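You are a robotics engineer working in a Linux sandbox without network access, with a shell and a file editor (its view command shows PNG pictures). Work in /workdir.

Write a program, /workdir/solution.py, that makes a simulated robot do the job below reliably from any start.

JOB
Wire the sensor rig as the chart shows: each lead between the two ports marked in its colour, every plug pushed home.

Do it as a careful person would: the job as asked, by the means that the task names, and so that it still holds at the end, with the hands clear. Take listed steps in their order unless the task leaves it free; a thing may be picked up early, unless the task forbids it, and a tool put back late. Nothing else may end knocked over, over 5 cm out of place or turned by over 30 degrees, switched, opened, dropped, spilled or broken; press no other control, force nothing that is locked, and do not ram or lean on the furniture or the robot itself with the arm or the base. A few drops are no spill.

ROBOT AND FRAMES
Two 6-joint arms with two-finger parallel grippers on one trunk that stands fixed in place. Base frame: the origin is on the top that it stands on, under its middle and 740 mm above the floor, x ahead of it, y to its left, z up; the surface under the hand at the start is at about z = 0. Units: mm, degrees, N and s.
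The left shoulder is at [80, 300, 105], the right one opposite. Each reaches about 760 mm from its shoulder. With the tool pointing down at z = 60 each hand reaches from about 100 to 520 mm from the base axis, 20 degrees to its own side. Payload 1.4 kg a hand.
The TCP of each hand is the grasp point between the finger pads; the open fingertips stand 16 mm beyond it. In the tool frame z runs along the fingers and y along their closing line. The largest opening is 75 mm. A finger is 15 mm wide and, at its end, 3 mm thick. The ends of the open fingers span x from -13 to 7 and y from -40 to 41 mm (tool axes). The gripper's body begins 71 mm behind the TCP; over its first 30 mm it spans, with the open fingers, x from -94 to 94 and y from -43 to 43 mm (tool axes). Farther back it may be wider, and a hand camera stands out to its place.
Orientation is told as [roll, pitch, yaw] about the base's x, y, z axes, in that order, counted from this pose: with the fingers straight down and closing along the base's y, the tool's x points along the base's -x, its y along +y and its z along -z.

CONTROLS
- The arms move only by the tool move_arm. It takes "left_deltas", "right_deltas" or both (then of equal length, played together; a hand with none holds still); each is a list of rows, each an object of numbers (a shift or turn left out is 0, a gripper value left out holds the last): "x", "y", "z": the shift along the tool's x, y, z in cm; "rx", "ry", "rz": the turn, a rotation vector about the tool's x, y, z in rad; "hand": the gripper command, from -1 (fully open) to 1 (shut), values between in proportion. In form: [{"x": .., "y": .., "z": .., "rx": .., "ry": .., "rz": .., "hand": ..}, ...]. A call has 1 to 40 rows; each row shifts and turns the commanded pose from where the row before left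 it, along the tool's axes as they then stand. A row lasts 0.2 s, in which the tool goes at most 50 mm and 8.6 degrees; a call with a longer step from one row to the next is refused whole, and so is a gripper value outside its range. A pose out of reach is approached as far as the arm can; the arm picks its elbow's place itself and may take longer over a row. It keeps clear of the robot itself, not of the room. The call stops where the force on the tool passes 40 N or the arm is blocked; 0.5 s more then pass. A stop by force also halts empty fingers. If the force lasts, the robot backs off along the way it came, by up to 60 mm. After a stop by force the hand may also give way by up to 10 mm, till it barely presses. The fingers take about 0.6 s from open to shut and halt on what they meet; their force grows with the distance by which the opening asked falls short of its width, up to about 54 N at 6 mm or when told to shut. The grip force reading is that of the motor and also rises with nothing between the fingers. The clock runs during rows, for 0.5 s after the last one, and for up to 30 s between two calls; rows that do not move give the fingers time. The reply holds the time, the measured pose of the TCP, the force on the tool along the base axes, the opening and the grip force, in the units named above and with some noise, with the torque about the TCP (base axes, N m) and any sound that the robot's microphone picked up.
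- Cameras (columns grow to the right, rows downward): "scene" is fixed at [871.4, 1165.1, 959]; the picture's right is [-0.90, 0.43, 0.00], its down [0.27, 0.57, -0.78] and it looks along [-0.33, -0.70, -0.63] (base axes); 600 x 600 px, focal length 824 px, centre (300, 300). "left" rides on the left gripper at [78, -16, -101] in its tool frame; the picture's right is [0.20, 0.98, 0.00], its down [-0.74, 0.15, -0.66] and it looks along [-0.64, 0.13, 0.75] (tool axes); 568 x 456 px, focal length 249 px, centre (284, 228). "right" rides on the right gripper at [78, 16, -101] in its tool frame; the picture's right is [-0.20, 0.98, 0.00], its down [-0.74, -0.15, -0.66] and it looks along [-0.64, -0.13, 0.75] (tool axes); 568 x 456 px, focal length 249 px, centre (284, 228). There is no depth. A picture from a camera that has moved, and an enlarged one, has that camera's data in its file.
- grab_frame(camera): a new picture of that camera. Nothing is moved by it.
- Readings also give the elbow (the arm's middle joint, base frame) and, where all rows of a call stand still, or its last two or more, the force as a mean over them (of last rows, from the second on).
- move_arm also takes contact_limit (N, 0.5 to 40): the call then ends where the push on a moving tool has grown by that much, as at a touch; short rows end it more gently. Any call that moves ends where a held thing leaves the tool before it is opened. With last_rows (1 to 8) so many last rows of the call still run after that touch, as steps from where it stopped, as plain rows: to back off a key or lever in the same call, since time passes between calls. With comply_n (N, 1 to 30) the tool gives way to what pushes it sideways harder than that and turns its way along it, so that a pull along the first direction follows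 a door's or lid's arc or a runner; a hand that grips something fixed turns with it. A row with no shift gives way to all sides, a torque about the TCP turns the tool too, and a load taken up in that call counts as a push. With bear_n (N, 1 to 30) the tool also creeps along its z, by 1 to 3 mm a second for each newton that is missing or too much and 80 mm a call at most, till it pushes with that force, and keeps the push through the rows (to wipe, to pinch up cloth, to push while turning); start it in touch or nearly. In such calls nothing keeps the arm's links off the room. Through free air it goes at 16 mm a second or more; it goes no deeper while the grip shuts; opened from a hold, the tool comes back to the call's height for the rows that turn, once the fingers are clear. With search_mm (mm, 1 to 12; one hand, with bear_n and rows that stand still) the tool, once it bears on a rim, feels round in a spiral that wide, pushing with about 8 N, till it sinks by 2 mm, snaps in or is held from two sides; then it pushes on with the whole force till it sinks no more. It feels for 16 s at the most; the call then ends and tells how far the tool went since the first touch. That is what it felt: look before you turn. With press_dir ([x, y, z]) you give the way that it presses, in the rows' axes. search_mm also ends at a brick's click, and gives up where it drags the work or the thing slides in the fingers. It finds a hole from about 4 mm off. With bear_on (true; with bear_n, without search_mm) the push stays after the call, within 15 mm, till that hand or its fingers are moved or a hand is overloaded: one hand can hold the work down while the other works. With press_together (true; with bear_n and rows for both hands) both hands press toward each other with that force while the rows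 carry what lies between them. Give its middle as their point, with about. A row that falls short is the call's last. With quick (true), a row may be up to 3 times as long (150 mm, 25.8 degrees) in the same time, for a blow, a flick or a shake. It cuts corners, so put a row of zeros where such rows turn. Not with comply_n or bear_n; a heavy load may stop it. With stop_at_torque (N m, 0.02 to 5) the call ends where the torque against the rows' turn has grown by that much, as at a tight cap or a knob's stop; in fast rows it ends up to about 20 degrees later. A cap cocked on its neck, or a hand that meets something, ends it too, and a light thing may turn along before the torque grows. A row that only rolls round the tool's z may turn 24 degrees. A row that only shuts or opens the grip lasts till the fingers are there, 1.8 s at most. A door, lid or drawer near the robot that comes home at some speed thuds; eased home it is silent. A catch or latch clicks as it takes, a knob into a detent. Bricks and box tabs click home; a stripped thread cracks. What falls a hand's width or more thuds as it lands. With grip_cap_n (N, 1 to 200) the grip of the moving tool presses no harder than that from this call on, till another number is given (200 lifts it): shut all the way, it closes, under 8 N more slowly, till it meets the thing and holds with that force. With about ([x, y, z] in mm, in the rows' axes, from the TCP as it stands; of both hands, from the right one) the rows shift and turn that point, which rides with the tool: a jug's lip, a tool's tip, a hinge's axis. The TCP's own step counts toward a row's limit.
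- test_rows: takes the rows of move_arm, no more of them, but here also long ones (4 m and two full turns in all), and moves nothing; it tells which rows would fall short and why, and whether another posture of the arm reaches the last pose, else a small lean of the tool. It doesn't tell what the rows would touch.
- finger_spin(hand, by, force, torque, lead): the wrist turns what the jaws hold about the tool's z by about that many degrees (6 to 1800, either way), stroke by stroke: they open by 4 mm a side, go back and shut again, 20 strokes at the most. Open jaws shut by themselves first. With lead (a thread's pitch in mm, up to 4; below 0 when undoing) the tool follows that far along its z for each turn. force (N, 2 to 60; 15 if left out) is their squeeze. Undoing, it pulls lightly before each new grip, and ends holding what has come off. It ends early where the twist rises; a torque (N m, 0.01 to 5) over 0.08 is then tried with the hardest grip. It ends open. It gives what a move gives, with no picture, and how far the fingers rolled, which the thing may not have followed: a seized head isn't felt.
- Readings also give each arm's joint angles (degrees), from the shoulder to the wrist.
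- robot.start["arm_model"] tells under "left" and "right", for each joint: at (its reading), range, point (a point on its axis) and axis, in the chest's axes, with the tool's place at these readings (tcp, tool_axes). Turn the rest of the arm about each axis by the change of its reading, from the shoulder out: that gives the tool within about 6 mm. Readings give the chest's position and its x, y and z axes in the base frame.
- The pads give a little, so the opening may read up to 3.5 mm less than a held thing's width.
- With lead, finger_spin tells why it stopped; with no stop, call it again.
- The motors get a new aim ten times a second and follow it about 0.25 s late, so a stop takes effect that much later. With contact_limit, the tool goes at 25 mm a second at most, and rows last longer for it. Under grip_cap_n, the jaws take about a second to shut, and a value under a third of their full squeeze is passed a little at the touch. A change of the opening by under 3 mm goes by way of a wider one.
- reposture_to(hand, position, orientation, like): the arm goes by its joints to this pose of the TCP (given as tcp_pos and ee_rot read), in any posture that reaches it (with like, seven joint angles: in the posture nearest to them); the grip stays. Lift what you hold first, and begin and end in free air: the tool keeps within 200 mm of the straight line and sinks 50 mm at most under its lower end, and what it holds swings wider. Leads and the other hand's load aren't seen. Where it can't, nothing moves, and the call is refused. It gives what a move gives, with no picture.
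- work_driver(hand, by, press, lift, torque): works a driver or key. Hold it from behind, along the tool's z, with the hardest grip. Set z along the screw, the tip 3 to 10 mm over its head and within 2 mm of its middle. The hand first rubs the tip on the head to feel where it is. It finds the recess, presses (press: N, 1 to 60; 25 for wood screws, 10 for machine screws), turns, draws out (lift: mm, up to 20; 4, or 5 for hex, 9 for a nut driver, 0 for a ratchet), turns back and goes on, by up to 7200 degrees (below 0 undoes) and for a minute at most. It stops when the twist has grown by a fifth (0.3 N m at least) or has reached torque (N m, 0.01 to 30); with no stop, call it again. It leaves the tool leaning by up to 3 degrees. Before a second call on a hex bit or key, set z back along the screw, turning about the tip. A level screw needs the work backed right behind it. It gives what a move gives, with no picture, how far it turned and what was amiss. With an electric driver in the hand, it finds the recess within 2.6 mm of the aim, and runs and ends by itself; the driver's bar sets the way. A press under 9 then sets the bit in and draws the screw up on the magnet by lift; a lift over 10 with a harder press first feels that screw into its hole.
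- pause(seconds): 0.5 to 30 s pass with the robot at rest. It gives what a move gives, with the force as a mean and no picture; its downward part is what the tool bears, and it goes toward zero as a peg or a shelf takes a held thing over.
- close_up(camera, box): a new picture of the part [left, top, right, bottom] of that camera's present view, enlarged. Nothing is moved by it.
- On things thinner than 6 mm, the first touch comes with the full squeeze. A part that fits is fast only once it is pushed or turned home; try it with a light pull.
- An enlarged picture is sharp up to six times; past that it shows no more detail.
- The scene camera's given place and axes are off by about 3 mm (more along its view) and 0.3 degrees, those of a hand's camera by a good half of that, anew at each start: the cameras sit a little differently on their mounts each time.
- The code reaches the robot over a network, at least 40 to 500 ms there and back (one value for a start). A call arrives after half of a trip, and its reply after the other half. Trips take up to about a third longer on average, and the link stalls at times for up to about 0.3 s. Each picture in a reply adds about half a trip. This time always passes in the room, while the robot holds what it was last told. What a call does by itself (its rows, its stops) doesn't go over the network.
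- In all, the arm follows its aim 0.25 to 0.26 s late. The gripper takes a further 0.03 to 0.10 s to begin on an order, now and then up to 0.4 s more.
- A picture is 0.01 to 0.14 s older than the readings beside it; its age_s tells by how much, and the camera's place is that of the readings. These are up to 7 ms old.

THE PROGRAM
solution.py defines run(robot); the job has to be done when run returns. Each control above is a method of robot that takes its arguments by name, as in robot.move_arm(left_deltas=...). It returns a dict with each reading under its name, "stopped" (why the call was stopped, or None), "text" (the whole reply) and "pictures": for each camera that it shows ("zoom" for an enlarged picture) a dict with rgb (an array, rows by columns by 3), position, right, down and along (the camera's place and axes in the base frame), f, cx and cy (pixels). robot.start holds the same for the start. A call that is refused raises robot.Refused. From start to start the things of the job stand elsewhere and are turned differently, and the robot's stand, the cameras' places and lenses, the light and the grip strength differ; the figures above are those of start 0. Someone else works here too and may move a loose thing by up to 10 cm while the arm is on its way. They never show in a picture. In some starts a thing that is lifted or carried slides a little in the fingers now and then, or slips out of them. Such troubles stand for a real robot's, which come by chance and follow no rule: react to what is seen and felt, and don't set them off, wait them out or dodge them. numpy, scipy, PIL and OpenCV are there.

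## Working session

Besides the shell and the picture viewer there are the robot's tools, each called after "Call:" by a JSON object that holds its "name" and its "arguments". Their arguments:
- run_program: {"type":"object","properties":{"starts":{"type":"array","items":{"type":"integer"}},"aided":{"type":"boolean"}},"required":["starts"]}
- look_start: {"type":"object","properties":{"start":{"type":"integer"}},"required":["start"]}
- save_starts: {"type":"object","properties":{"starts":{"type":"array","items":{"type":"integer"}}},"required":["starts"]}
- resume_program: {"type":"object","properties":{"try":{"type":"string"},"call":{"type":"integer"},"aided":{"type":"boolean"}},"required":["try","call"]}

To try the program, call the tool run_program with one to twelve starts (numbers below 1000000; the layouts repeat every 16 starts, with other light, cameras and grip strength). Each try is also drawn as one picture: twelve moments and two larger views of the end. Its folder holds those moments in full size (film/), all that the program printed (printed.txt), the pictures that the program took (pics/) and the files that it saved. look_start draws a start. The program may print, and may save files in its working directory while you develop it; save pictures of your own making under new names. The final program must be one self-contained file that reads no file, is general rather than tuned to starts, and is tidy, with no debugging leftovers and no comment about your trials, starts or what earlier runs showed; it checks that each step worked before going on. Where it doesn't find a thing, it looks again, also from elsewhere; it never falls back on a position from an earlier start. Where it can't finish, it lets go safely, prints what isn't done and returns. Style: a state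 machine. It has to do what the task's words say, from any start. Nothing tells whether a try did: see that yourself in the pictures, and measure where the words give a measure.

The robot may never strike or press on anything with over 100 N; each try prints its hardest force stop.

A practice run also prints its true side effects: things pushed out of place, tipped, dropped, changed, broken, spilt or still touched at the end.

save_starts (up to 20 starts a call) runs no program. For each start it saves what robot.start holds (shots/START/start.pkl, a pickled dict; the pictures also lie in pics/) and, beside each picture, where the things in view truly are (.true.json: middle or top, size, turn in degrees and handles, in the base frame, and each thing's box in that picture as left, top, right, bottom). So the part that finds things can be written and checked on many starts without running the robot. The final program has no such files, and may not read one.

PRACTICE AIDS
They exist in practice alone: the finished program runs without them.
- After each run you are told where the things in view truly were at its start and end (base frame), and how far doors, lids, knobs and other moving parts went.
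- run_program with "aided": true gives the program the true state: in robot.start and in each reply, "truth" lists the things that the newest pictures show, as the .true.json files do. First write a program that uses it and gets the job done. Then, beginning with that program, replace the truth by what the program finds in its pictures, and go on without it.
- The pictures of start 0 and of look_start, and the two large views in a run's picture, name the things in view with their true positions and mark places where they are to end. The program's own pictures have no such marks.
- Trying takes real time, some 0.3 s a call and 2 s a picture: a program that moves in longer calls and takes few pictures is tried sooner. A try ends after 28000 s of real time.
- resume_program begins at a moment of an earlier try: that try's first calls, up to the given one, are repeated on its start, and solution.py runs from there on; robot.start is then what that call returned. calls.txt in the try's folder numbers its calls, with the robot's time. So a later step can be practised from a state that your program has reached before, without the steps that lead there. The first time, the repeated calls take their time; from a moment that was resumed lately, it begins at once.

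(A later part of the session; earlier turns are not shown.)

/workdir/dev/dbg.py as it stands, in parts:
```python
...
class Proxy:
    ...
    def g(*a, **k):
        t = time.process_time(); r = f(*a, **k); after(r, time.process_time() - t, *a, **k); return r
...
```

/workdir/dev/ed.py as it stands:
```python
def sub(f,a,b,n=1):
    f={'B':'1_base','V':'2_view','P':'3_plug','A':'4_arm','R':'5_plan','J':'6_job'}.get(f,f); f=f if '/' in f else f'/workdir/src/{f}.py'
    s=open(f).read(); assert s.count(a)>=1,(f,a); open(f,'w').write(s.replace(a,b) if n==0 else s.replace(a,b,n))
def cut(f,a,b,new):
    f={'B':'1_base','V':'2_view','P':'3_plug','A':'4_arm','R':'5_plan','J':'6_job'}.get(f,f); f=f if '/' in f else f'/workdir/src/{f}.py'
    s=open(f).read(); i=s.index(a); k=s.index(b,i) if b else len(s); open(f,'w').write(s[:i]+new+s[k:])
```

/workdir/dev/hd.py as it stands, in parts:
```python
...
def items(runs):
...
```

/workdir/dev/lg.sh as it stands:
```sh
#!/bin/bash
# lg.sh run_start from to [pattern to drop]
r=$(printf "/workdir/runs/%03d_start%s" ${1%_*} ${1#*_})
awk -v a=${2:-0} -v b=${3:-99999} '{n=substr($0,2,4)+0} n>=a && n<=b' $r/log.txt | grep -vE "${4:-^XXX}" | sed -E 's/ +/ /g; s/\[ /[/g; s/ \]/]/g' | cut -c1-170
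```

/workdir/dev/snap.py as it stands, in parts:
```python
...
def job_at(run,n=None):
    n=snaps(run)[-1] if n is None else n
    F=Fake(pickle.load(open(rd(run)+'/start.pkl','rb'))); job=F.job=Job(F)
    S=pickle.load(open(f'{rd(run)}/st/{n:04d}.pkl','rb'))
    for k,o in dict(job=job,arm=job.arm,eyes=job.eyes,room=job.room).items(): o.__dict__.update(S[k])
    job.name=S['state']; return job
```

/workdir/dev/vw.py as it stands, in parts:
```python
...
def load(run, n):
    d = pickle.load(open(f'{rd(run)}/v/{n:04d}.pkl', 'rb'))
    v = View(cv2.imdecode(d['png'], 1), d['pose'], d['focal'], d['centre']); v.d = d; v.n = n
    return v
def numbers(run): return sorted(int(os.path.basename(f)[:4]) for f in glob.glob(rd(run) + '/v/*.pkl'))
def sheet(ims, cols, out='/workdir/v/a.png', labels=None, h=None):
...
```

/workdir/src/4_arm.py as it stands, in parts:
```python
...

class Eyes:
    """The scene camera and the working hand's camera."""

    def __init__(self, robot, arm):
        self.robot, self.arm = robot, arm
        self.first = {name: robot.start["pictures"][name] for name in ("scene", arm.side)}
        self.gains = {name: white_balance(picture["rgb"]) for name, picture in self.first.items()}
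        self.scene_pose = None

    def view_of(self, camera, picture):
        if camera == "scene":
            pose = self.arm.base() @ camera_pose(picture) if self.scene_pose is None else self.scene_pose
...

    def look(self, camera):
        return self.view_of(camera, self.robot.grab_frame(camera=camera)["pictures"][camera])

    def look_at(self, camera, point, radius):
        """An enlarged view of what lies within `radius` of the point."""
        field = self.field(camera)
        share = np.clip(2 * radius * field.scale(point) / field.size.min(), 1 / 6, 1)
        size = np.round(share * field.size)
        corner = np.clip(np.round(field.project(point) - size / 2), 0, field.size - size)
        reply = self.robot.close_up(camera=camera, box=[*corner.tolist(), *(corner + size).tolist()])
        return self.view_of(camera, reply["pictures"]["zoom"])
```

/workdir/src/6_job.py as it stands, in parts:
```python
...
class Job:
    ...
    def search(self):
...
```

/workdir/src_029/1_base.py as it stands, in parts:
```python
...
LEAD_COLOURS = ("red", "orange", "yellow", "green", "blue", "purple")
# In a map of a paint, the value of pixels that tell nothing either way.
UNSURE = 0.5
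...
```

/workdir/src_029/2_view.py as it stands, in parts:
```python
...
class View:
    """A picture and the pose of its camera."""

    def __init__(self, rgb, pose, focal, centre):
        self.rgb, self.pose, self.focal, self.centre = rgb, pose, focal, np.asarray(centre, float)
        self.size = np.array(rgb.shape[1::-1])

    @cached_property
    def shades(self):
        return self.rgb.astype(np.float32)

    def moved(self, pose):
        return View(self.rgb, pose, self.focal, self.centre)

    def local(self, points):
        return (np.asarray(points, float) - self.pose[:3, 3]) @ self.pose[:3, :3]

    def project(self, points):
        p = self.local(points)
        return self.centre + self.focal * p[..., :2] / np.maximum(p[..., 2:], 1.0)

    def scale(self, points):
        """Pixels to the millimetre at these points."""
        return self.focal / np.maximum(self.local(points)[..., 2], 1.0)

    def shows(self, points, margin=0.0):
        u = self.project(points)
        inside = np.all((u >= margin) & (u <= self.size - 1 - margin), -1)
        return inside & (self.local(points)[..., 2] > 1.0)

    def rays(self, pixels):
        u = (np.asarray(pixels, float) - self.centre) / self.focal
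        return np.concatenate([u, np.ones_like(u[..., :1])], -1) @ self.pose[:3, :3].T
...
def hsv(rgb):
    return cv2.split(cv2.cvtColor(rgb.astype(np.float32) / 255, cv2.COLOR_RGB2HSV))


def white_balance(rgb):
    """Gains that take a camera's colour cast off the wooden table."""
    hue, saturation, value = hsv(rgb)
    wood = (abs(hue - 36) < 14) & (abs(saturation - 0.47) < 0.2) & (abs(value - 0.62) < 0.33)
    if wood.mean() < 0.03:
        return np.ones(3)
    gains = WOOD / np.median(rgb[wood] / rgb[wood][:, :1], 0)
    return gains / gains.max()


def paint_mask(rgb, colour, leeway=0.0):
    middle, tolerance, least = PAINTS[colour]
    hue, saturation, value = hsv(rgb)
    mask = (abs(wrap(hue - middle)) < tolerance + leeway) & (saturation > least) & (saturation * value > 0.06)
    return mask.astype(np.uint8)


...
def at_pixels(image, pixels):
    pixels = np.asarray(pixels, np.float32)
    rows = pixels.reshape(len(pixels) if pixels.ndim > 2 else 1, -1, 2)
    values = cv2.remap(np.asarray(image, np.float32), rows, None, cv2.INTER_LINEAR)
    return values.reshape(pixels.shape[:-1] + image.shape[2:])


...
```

```bash
cd /workdir; cat > dev/sm.sh <<'E'
#!/bin/bash
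# compact story of a run: sm.sh 30_1 [from to]
/workdir/dev/lg.sh $1 ${2:-20} ${3:-99999} 'learn|ports|spots|  grasp|grip|move|chart|survey|STOPPED row|  port ' | python3 -c "
import sys,re
out=[]
for l in sys.stdin:
    m=re.match(r'\[(\d+) ([\d.]+)\] (.*)',l.strip())
    if not m: out.append(l.strip()); continue
    n,t,r=m.groups()
    if r.startswith('STATE'):
        s=r.split()
        if s[1]=='choose': out.append('\n')
        elif s[1] in('search',): out.append(f'\n@{n} {t[:-2]}s SEARCH {s[2]} {s[3]}')
        elif s[1] not in ('turn','push','release'): out.append(f'@{n}{s[1].upper()}')
    elif r.startswith('loose'):
        m=re.match(r'loose v(\d+) q (\S+) \[(\S+) (\S+) (\S+)\] az (\S+) el (\S+) roll (\S+)',r); g=m.groups(); out.append(f'L{g[0]}:{g[1][1:]}({float(g[2]):.0f},{float(g[3]):.0f},{float(g[4]):.0f};{g[5]}' + (f' e{g[6]}' if abs(int(g[6]))>6 else '') + (f' r{g[7]}' if abs(int(g[7]))>8 else '')+')')
    elif r.startswith('held'):
        m=re.match(r'held v(\d+) q (\S+) phi (\S+)>(\S+) c \[(\S+) (\S+) (\S+)\].*?(?:tilt (\S+))?$',r); g=m.groups(); out.append(f'H{g[0]}:'+(f'q{g[1]} ' if float(g[1])<0.8 else '')+f'{g[2]}>{float(g[3]):.0f}c{float(g[4]):.0f},{float(g[6]):.0f}'+(f'[{g[7]}]' if g[7] and '-t' in sys.argv else ''))
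    elif r.startswith('stroke'):
        m=re.match(r'stroke \(\((\S+), (\S+), \S+\), (\S+), .* az (\S+) el (\S+)',r); out.append('W(%s,%s;%s,%s)'%(m[1],m[2],m[4],m[5]) if m else 'W-none')
    elif r.startswith('laydown'):
        m=re.match(r'laydown \[(\S+) (\S+) \S+ az (\S+)',r); out.append(f'->({float(m[1]):.0f},{float(m[2]):.0f};{m[3]})' if m else '->none')
    elif r.startswith('heard'): out.append('*'+r[6:]+'*')
    elif r.startswith(('seek','press')): out.append(r.split()[0]+re.search(r'tip (.*)',r)[1])
    else: out.append('!'+r[:110]+'!')
print(re.sub(r'\n\s*\n','\n',' '.join(out)))
" $4
E
chmod +x dev/sm.sh; for s in 1 2 3 4 5 6; do echo "== $s"; dev/sm.sh 30_$s 20 9999 -t; done
```

```text
== 1

@22 46s SEARCH red 2 L24:.97(-236,71,6;5) L25:.97(-240,111,6;5) @25PICK L27:.95(-241,113,5;5) @31LAY_DOWN ->(-196,-142;-25) @35PICK L37:.94(-198,-140,5;-34) H42:85>85c2,12[88.5/91] W(-153,-78;0,-29) H49:49>37c-0,15[7.4/13] W(-153,-66;24,0) H58:5>-12c-7,18[12.5/14] @58LAY_DOWN ->none @60PICK L62:.16(-200,-66,6;-113) 
@62 114s SEARCH red 2 L65:.94(-197,-44,5;-34) @65PICK L67:.92(-197,-42,5;-35) H72:90>89c2,11[88.8/91] W(-153,-66;0,-33) H79:52>43c1,12[9.4/11] W(-153,-66;12,0) H86:19>20c0,11[19.0/21] W(-153,-78;0,0) H94:14>16c-1,11[15.5/17] @94LINE_UP H96:16>16c-1,12[0.2/2] *snap* seek[1.4 2.1 -9.1] 
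@102 180s SEARCH red 2 L104:.96(-211,21,6;123) @104PICK L106:.87(-213,22,5;122) @110LAY_DOWN ->(-238,-129;77) @114PICK L116:.88(-243,-138,5;-163) L118:.88(-244,-139,6;-162) 
@123 216s SEARCH red 2 L126:.80(-242,-137,6;-165) @126PICK L128:.86(-244,-138,5;-166) 
@133 235s SEARCH red 2 L136:.87(-244,-140,6;-164) @136PICK L138:.88(-244,-138,5;-165) 
@143 253s SEARCH red 2 L146:.88(-247,-136,6;-165) @146PICK L148:.67(-246,-134,6;-167) 
@153 270s SEARCH red 2
== 2
L20:.95(-264,119,6;17) L21:.94(-253,81,6;16) @21PICK L23:.72(-267,121,6;16) L25:.93(-268,120,6;16) L27:.73(-266,122,6;16) !SHORT left hand out of reach, approached as far as the arm can row 10 (row 10: joint 6 at its end (1 is at the! @28BACK_OFF 
@31 82s SEARCH red 2 L34:.88(-267,120,5;18) @34PICK L36:.72(-267,121,6;16) @40LAY_DOWN ->(-220,-95;91) @44PICK L46:.85(-212,-107,10;-120 e-16) L48:.76(-212,-104,5;-117) H53:85>82c2,12[85.1/79] W(-153,-78;0,-26) H62:42>21c3,10[4.8/3] W(-153,-78;0,0) H69:5>10c2,10[9.1/11] @69LINE_UP H71:10>10c2,10[0.5/1] *snap* seek[2.8 1. -9.1] 
@78 184s SEARCH red 8 L80:.77(-288,25,6;-175) @80PICK L82:.81(-288,25,6;-175) H87:84>84c-2,13[83.1/78] W(-153,-66;0,-28) H96:40>43c-4,16[15.2/19] W(-153,-66;0,0) @100BACK_OFF @103LOST 
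@104 235s SEARCH red 8 L107:.97(-243,-88,6;-75) @107PICK L109:.95(-245,-89,5;-74) H114:91>90c4,13[87.7/89] W(-153,-78;0,-34) H123:50>44c1,15[9.8/14]
== 3

@22 45s SEARCH green 4 L24:.82(255,-132,8;-175) @24PICK L26:.89(254,-114,8;-178) H31:95>95c1,8[87.7/90] W(153,-78;180,-39) H38:47>40c2,7[1.2/4] W(153,-78;180,0) H45:7>4c5,4[4.0/5] @45LINE_UP H47:4>4c6,3[0.5/1] *snap* seek[-3. -0.5 -28.5] 
@53 102s SEARCH green 4 L55:.96(203,-180,7;-67) @55PICK L57:.91(202,-166,8;-67) H61:80>81c4,11[89.7/90] W(153,-78;180,-25) H68:34>31c1,12[5.6/8] W(153,-78;180,0) H75:9>13c-1,13[12.8/14] @75LINE_UP H77:13>13c-1,13[0.5/2] seek[-2.4 -0.1 -17.9] press[-2.9 1.5 -18.1] @84LINE_UP H86:13>12c-1,12[0.6/2] *snap* seek[-3.4 -0.4 -27.7] 

== 4
L20:.94(-306,-55,5;-20) L21:.96(-312,-85,5;-13) @21PICK L23:.95(-305,-55,4;-21) @26LAY_DOWN ->(-240,-120;-24) @30PICK L32:.90(-243,-126,8;-20 r28) H37:85>86c1,17[86.8/88] W(-153,-78;0,-30) H46:34>42c-9,24[11.6/8] W(-153,-78;12,0) @50BACK_OFF @53LOST 
@54 104s SEARCH blue 6 L57:.61(-159,-91,49;-3 e-19) @57PICK L59:.54(-157,-84,49;-3 e-17 r-19) 
@64 122s SEARCH blue 6 L67:.69(-163,-94,50;-2 e-22) @67PICK L69:.52(-159,-83,48;-3 e-12 r19) 
@74 139s SEARCH blue 6 L77:.69(-164,-92,47;-2 e-23 r27) @77PICK L79:.29(-194,-82,9;-14 r89) 
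@79 148s SEARCH blue 6 L82:.70(-163,-93,50;-2 e-19 r-26) @82PICK L84:.20(-210,-104,8;-134 r89) 
@84 158s SEARCH blue 6 L87:.69(-165,-93,47;-2 e-24 r25) @87PICK L89:.22(-192,-85,5;-17) 
@89 168s SEARCH blue 6 L92:.69(-164,-92,47;-2 e-23 r26) @92PICK L94:.27(-192,-82,9;-13 r88) 
@94 178s SEARCH blue 6 L97:.68(-164,-93,48;-3 e-19 r-26) @97PICK L99:.22(-206,-101,8;-135 r89) 
@99 189s SEARCH blue 6 L102:.68(-164,-94,49;-3 e-19) @102PICK L104:.55(-159,-84,49;-3 e-10 r-41) L106:.46(-158,-75,42;6 e13 r18) L108:.65(-168,-84,46;-2 e-14) 
@112 216s SEARCH blue 6 L115:.68(-163,-93,50;-3 e-18 r-27) @115PICK L117:.16(-207,-102,8;42 r88) 
@117 225s SEARCH blue 6 L120:.67(-165,-93,47;-2 e-22 r25) @120PICK L122:.22(-195,-83,5;-20) @122PUT_ASIDE 
@122 235s SEARCH red 2 L124:.96(-276,108,6;30) L125:.96(-296,143,6;29) @125PICK L127:.92(-300,142,5;31) @131LAY_DOWN ->(-218,-81;-31) @135PICK L137:.97(-218,-88,18;-37) H142:85>89c4,14[89.3/90] W(-153,-78;0,-33) H151:48>53c-2,23[20.1/2]
== 5
L20:.96(202,-139,7;-169) L21:.96(210,-178,7;-169) @21PICK L23:.96(201,-138,8;-169) @27LAY_DOWN ->(214,-22;-161) @31PICK L33:.75(221,-21,8;-178) H38:85>82c4,9[85.3/82] W(153,-66;-168,-26) H46:32>24c5,7[2.4/1] W(153,-66;180,0) H54:4>6c4,7[5.5/6] @54LINE_UP H56:6>6c5,6[0.1/1] *snap* seek[-2.7 1.4 -28.3] 
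@62 119s SEARCH green 4 L64:.22(216,-166,7;-59) L67:.17(51,-42,15;-162) L68:.18(132,20,15;56) L69:.19(48,-38,15;-177) L72:.94(216,-167,8;-59) @72PICK L74:.97(217,-166,8;-60) H79:85>85c2,11[88.9/90] W(153,-66;180,-29) H86:39>36c2,10[6.6/9] W(153,-66;180,0) H93:12>17c-1,11[16.8/18] @93LINE_UP H95:17>20c-2,11[2.5/1] *snap* seek[-3.2 1.6 -29.5] 

== 6
L20:.96(254,123,6;163) L21:.96(261,157,6;166) L22:.19(449,95,6;-48) @22PICK L24:.88(261,159,7;166) H29:85>84c1,12 W(149,72;180,-28) H36:49>39c1,9 W(149,72;180,0) H44:14>3c3,6 @44LINE_UP H46:3>2c4,4 *snap* seek[-2.5 1.1 -10.6] 
@52 100s SEARCH orange 11 L56:.30(242,3,6;124) L57:.37(220,63,5;112) L58:.33(206,83,7;-48) L59:.38(193,86,14;164 e31) L62:.35(121,28,14;-60) L63:.90(281,59,6;36) @63PICK L65:.82(281,55,6;36) H70:85>81c10,12[82.8/86] W(153,-66;180,-25) H77:41>36c7,15[10.0/14] W(153,-66;180,0) H84:10>14c3,15[13.7/17] @84LINE_UP H86:14>14c3,15[0.2/3] *snap* seek[-2.6 0.3 -10.] 
```

```bash
cd /workdir; dev/lg.sh 30_1 42 60 'learn|ports|spots|  grasp|STATE' | cut -c1-140; echo; dev/lg.sh 30_2 87 104 'learn|ports|spots|  grasp|STATE'| cut -c1-180; echo; dev/lg.sh 30_4 37 53 'learn|ports|spots|  grasp|STATE' | cut -c1-180; cd dev; python3 vw.py 5 300 30_1:42,49,58,118 30_2:87,96 30_4:32,37,46,57
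```

```text
[42 75.3] held v42 q 1.00 phi 85>85.1 c [1.6 0.7 12.1] tip [26.5 0.7 14.2] o 10.20 (0.8s) T dz -1.1 dxy [-16. 5.] tilt 88.5/91
[42 75.3] stroke ((-153, -78, 0), 15.0, 31, '[-181.9 -77.3 40.4] az 0 el -29 roll 0') (0.3s)
[43 79.2] move [-247. -77.3 69.5] az -0 el -29 roll 0 err [-0.8 0.2 2.2] 0.2deg o 10.20 tip [-231.5 -77.9 46.4]
[44 80.9] move [-182. -77.3 40.3] az -0 el -29 roll 0 err [0.3 -0.5 -1.7] 0.7deg o 10.20 tip [-165.1 -78.6 13.4]
[45 83.1] grip 0.00 1.00 -> 10.80
[46 86.5] move [-150.8 -77.3 53.5] az -0 el -29 roll 0 err [-3.3 -0.9 -2.] 0.3deg LEAN o 11.20 tip [-137.9 -78.9 26.]
[47 88.0] grip 0.00 60.00 -> 10.20
[48 90.0] move [-247. -77.3 79.5] az -0 el -29 roll 0 err [2.1 -0.8 0.8] 0.5deg o 10.20 tip [-244. -78.8 43.2]
[49 90.0] held v49 q 1.00 phi 49>36.8 c [-0.5 0.6 14.7] tip [14.5 0.6 34.8] o 10.20 (0.9s) T dz -2.1 dxy [-19. 4.] tilt 7.4/13
[49 90.0] stroke ((-153, -66, 0), 24.0, 30, '[-179.2 -71.3 58.8] az 24 el 0 roll 0') (0.3s)
[50 93.2] move [-206.6 -83.5 72.2] az 24 el 0 roll 0 err [1.8 -0. 2.] 0.3deg o 10.20 tip [-191.4 -78.4 39.3]
[51 94.5] move [-179.2 -71.3 58.7] az 24 el 0 roll 0 err [-1. -1.7 -2.3] 0.2deg o 10.20 tip [-166.6 -67.8 21.7]
[52 95.4] move [-179.2 -71.3 58.7] az 24 el 0 roll 0 err [1.1 -0. -2.4] 0.3deg o 10.20 tip [-164.4 -66.2 21.6]
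[53 96.2] move [-179.2 -71.3 58.7] az 24 el 0 roll 0 err [0.3 0.2 0.3] 0.2deg o 10.20 tip [-165.3 -65.9 24.3]
[54 97.9] grip 0.00 1.00 -> 11.30
[55 101.3] move [-156.6 -65.7 64.4] az 24 el 0 roll 0 err [6.5 0.9 2.8] 1.7deg LEAN o 11.30 tip [-135.5 -59.6 32.8]
[56 102.2] grip 0.00 60.00 -> 10.40
[57 103.9] move [-206.6 -83.5 82.2] az 24 el 0 roll 0 err [1.3 1.4 4.6] 0.1deg o 10.40 tip [-206.1 -83.1 46.1]
[58 103.9] held v58 q 1.00 phi 5>-12.5 c [-6.8 1.3 17.9] tip [-12.2 1.3 42.3] o 10.40 (0.9s) T dz -4.1 dxy [-19. 4.] tilt 12.5/14
[58 103.9] laydown None (0.2s)
[59 106.3] grip 26.00 None -> 26.30
[60 107.6] move [-264.5 -54. 133.4] az 25 el -10 roll -12 err [2.8 -0.3 0.3] 0.8deg o 26.30 

[87 200.5] held v87 q 1.00 phi 84>84.1 c [-1.9 1.2 13.4] tip [23. 1.2 15.9] o 10.30 (0.7s) T dz -3.0 dxy [4. 18.] tilt 83.1/78
[87 200.5] stroke ((-153, -66, 0), 24.0, 27, '[-178.5 -64.8 48.9] az 0 el -28 roll 0') (0.3s)
[88 208.1] move [-243.5 -64.9 78.3] az -0 el -28 roll 0 err [-0.5 0.4 -0.3] 0.4deg o 10.30 tip [-231.1 -65.9 53.1]
[89 210.0] move [-178.5 -64.9 49.] az -0 el -28 roll 0 err [-0.5 -2.5 -2.6] 0.9deg o 10.30 tip [-165.9 -68.8 21.7]
[90 211.2] move [-178.5 -64.9 49.] az -0 el -28 roll 0 err [0.8 -1.7 -2.6] 1.0deg o 10.30 tip [-164.5 -68. 21.7]
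[91 212.2] move [-178.5 -64.9 49.] az -0 el -28 roll 0 err [-0.2 0.2 0.5] 0.7deg o 10.30 tip [-165.6 -66.1 24.8]
[92 213.8] grip 0.00 1.00 -> 11.10
[93 217.5] move [-149.6 -64.9 60.8] az -0 el -28 roll 0 err [0.5 -0.2 1.] 0.9deg LEAN o 10.80 tip [-136.1 -66.6 37.]
[94 218.6] grip 0.00 60.00 -> 9.90
[95 220.9] move [-243.5 -64.9 88.3] az -0 el -28 roll 0 err [0.5 0.6 4.2] 0.6deg o 9.90 tip [-247.4 -65.8 56.1]
[96 220.9] held v96 q 1.00 phi 40>43.3 c [-4.3 0.6 15.5] tip [12.8 0.6 33.7] o 9.90 (0.6s) T dz 0.1 dxy [2. 12.] tilt 15.2/19
[96 220.9] stroke ((-153, -66, 0), 24.0, 28, '[-178.5 -65.4 57.7] az 0 el 0 roll 0') (0.3s)
[97 224.2] move [-208.5 -65.5 71.3] az -0 el -0 roll 0 err [0.6 0.7 5.4] 0.3deg o 9.90 tip [-195.2 -65.5 43.]
[98 225.7] move [-178.5 -65.5 57.8] az -0 el -0 roll 0 err [-1.7 -0.1 1.5] 0.5deg o 9.90 tip [-167.4 -66.5 25.6]
[99 227.1] grip 0.00 1.00 -> 11.00
[100 230.6] STOPPED row 12: the held thing left the tool
[101 232.1] move [-142.3 -69.3 107.3] az -0 el 3 roll 2 err [0.9 0.6 -1.1] 0.2deg o 0.00 tip [-126.7 -70.4 73.3]
[102 233.2] move [-155.2 -59.1 117.2] az -0 el -0 roll -0 err [0.6 0. 2.4] 0.2deg o 0.00 tip [-141.9 -59.3 85.9]
[103 234.3] grip 0.00 60.00 -> 0.00
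[104 235.6] grip 30.00 60.00 -> 30.10

[37 73.4] held v37 q 1.00 phi 85>86.1 c [0.9 0.6 17.1] tip [24.8 0.6 18.8] o 15.80 (0.7s) T dz -2.6 dxy [3. -4.] tilt 86.8/88
[37 73.4] stroke ((-153, -78, 0), 19.0, 29, '[-177.3 -77.4 47.7] az 0 el -30 roll 0') (0.3s)
[38 77.7] move [-242.3 -77.4 76.9] az -0 el -30 roll 0 err [-0.7 -0.7 0.2] 0.3deg o 15.80 tip [-230.9 -78.8 48.4]
[39 79.5] move [-177.3 -77.4 47.6] az -0 el -30 roll 0 err [-0.4 -2. -2.6] 0.5deg o 15.80 tip [-165.5 -80.2 16.5]
[40 80.5] move [-177.3 -77.4 47.6] az -0 el -30 roll 0 err [1. -1.4 -2.6] 0.7deg o 15.80 tip [-164. -79.7 16.5]
[41 81.6] move [-177.3 -77.4 47.6] az -0 el -30 roll 0 err [-0.3 -0.3 0.2] 0.5deg o 15.80 tip [-165.4 -78.5 19.3]
[42 83.3] grip 0.00 1.00 -> 16.90
[43 87.0] move [-147.1 -77.4 60.3] az -0 el -30 roll 0 err [3.6 0.6 -0.3] 1.5deg LEAN o 16.90 tip [-130.9 -77.9 31.6]
[44 88.0] grip 0.00 60.00 -> 15.30
[45 90.2] move [-242.3 -77.4 86.9] az -0 el -30 roll 0 err [0.4 1.5 3.] 0.2deg o 15.30 tip [-251.8 -76.6 48.4]
[46 90.2] held v46 q 1.00 phi 34>41.6 c [-9.2 0.7 23.7] tip [6.8 0.7 41.6] o 15.30 (0.7s) T dz -2.4 dxy [-2. -4.] tilt 11.6/8
[46 90.2] stroke ((-153, -78, 0), 15.0, 30, '[-172. -78.7 56.6] az 12 el 0 roll 0') (0.3s)
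[47 93.7] move [-235.6 -92.3 85.8] az 12 el 0 roll 0 err [-0.5 1.7 4.7] 0.2deg o 15.30 tip [-229.3 -89.9 48.9]
[48 95.6] move [-172. -78.8 56.6] az 12 el 0 roll 0 err [-2. 0.1 0.6] 0.4deg o 15.30 tip [-167. -78. 15.7]
[49 96.9] grip 0.00 1.00 -> 16.40
[50 100.0] STOPPED row 12: the held thing left the tool
[51 101.4] move [-133.6 -77.6 105.2] az 11 el 4 roll 2 err [0.2 0.4 -3.2] 0.6deg o 0.10 tip [-123.4 -77.4 61.1]
[52 102.5] move [-133.4 -77.3 120.] az 11 el 4 roll 2 err [0.1 -0.7 -0.9] 0.4deg o 0.10 tip [-123.1 -78.1 78.2]
[53 103.5] grip 0.00 60.00 -> 0.10
```

View /workdir/v/a.png

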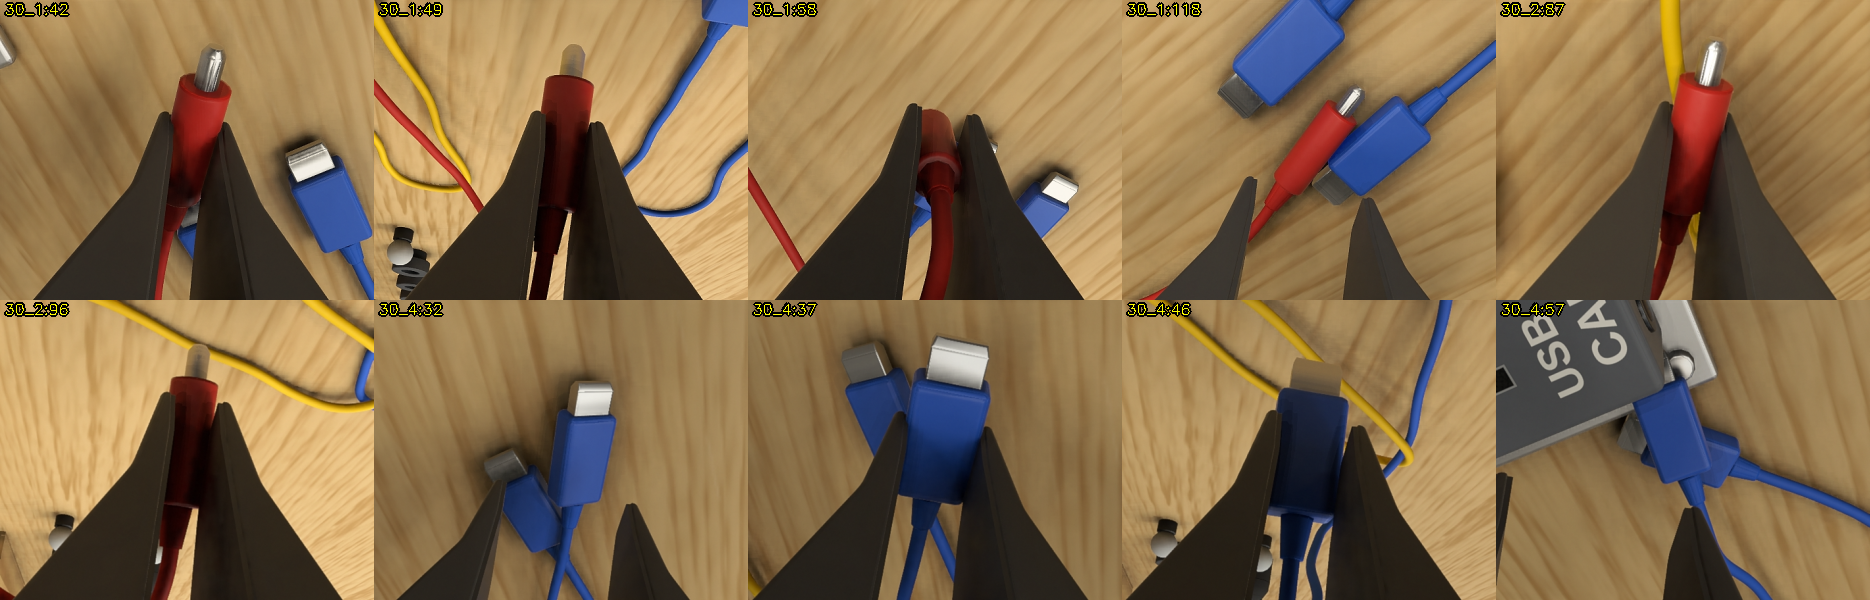

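```bash
cd /workdir/dev; python3 - <<'E'
from ed import *
# ---- labels
sub('V','''    def moved(self, pose):''','''    @cached_property
    def labels(self):
        """For each pixel BARE, a lead colour's label, or 0 where it is neither."""
        labels = BARE * wood_mask(self.rgb).astype(np.uint8)
        for colour, label in LABELS.items():
            labels[cv2.morphologyEx(paint_mask(self.rgb, colour), cv2.MORPH_OPEN, np.ones((2, 2))) > 0] = label
        return labels

    def labels_at(self, points, spread):
        """The highest label within about `spread` of each point; 0 outside the picture."""
        seen = self.shows(points)
        if not seen.any():
            return np.zeros(seen.shape, np.uint8)
        size = 1 + 2 * int(spread * np.median(self.scale(points[seen])))
        columns, rows = np.moveaxis(np.round(self.project(points) * seen[..., None]).astype(int), -1, 0)
        return cv2.dilate(self.labels, np.ones((size, size), np.uint8))[rows, columns] * seen

    def moved(self, pose):''')
cut('V','def white_balance(rgb):','    if wood.mean()','''def wood_mask(rgb):
    hue, saturation, value = hsv(rgb)
    return (abs(hue - 36) < 14) & (abs(saturation - 0.47) < 0.2) & (abs(value - 0.6) < 0.38)


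def white_balance(rgb):
    """Gains that take a camera's colour cast off the wooden table."""
    wood = wood_mask(rgb)
''')
sub('B','''# In a map of a paint''','''BARE = 1
LABELS = {colour: BARE + 1 + i for i, colour in enumerate(LEAD_COLOURS)}
# In a map of a paint''')
sub('A','''        self.scene_pose = None

''','''        self.scene_pose = None
        self.table = np.zeros(TABLE.shape[:2], np.uint8)

''')
sub('A','''    def look(self, camera):
        return self.view_of(camera, self.robot.grab_frame(camera=camera)["pictures"][camera])
''','''    def noted(self, view):
        """Enter what the view shows in the map of the table."""
        if len(self.arm.sightings) >= 20:
            labels = view.labels_at(TABLE, TABLE_STEP / 2)
            self.table = np.where(labels > 0, labels, self.table)
        return view

    def free_table(self, points):
        """How far bare table has been seen all round these points."""
        room = cv2.distanceTransform((self.table == BARE).astype(np.uint8), cv2.DIST_L2, 5)
        return TABLE_STEP * at_pixels(room, (points - TABLE[0, 0])[..., :2] / TABLE_STEP)

    def look(self, camera):
        return self.noted(self.view_of(camera, self.robot.grab_frame(camera=camera)["pictures"][camera]))
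''')
sub('A','''        return self.view_of(camera, reply["pictures"]["zoom"])''','''        return self.noted(self.view_of(camera, reply["pictures"]["zoom"]))''')
sub('A','''class Eyes:
''','''TABLE_STEP = 4.0
TABLE = np.stack(np.meshgrid(np.arange(-460, 461, TABLE_STEP), np.arange(-360, 201, TABLE_STEP), [3.0]), -1)[:, :, 0]


class Eyes:
''')
E
cat > t_a.py <<'E'
from snap import *
ims=[]
for run,last in (('30_1',110),('30_5',27),('30_3',53),('30_2',40)):
    j=job_at(run,last); t=time.time(); k=0
    for n in numbers(run):
        if 8<n<=last: j.eyes.noted(load(run,n)); k+=1
    print((time.time()-t)/k)
    pal=np.array([(0,0,0),(200,200,200),(255,0,0),(255,128,0),(255,255,0),(0,160,0),(0,0,255),(160,0,200)],np.uint8)
    ims.append(cv2.resize(pal[j.eyes.table][::-1],None,fx=3,fy=3,interpolation=cv2.INTER_NEAREST))
sheet(ims,2)
E
python3 t_a.py
```

```text
0.11579743747053475
0.12505245208740234
0.11497227847576141
0.10078490575154622
```

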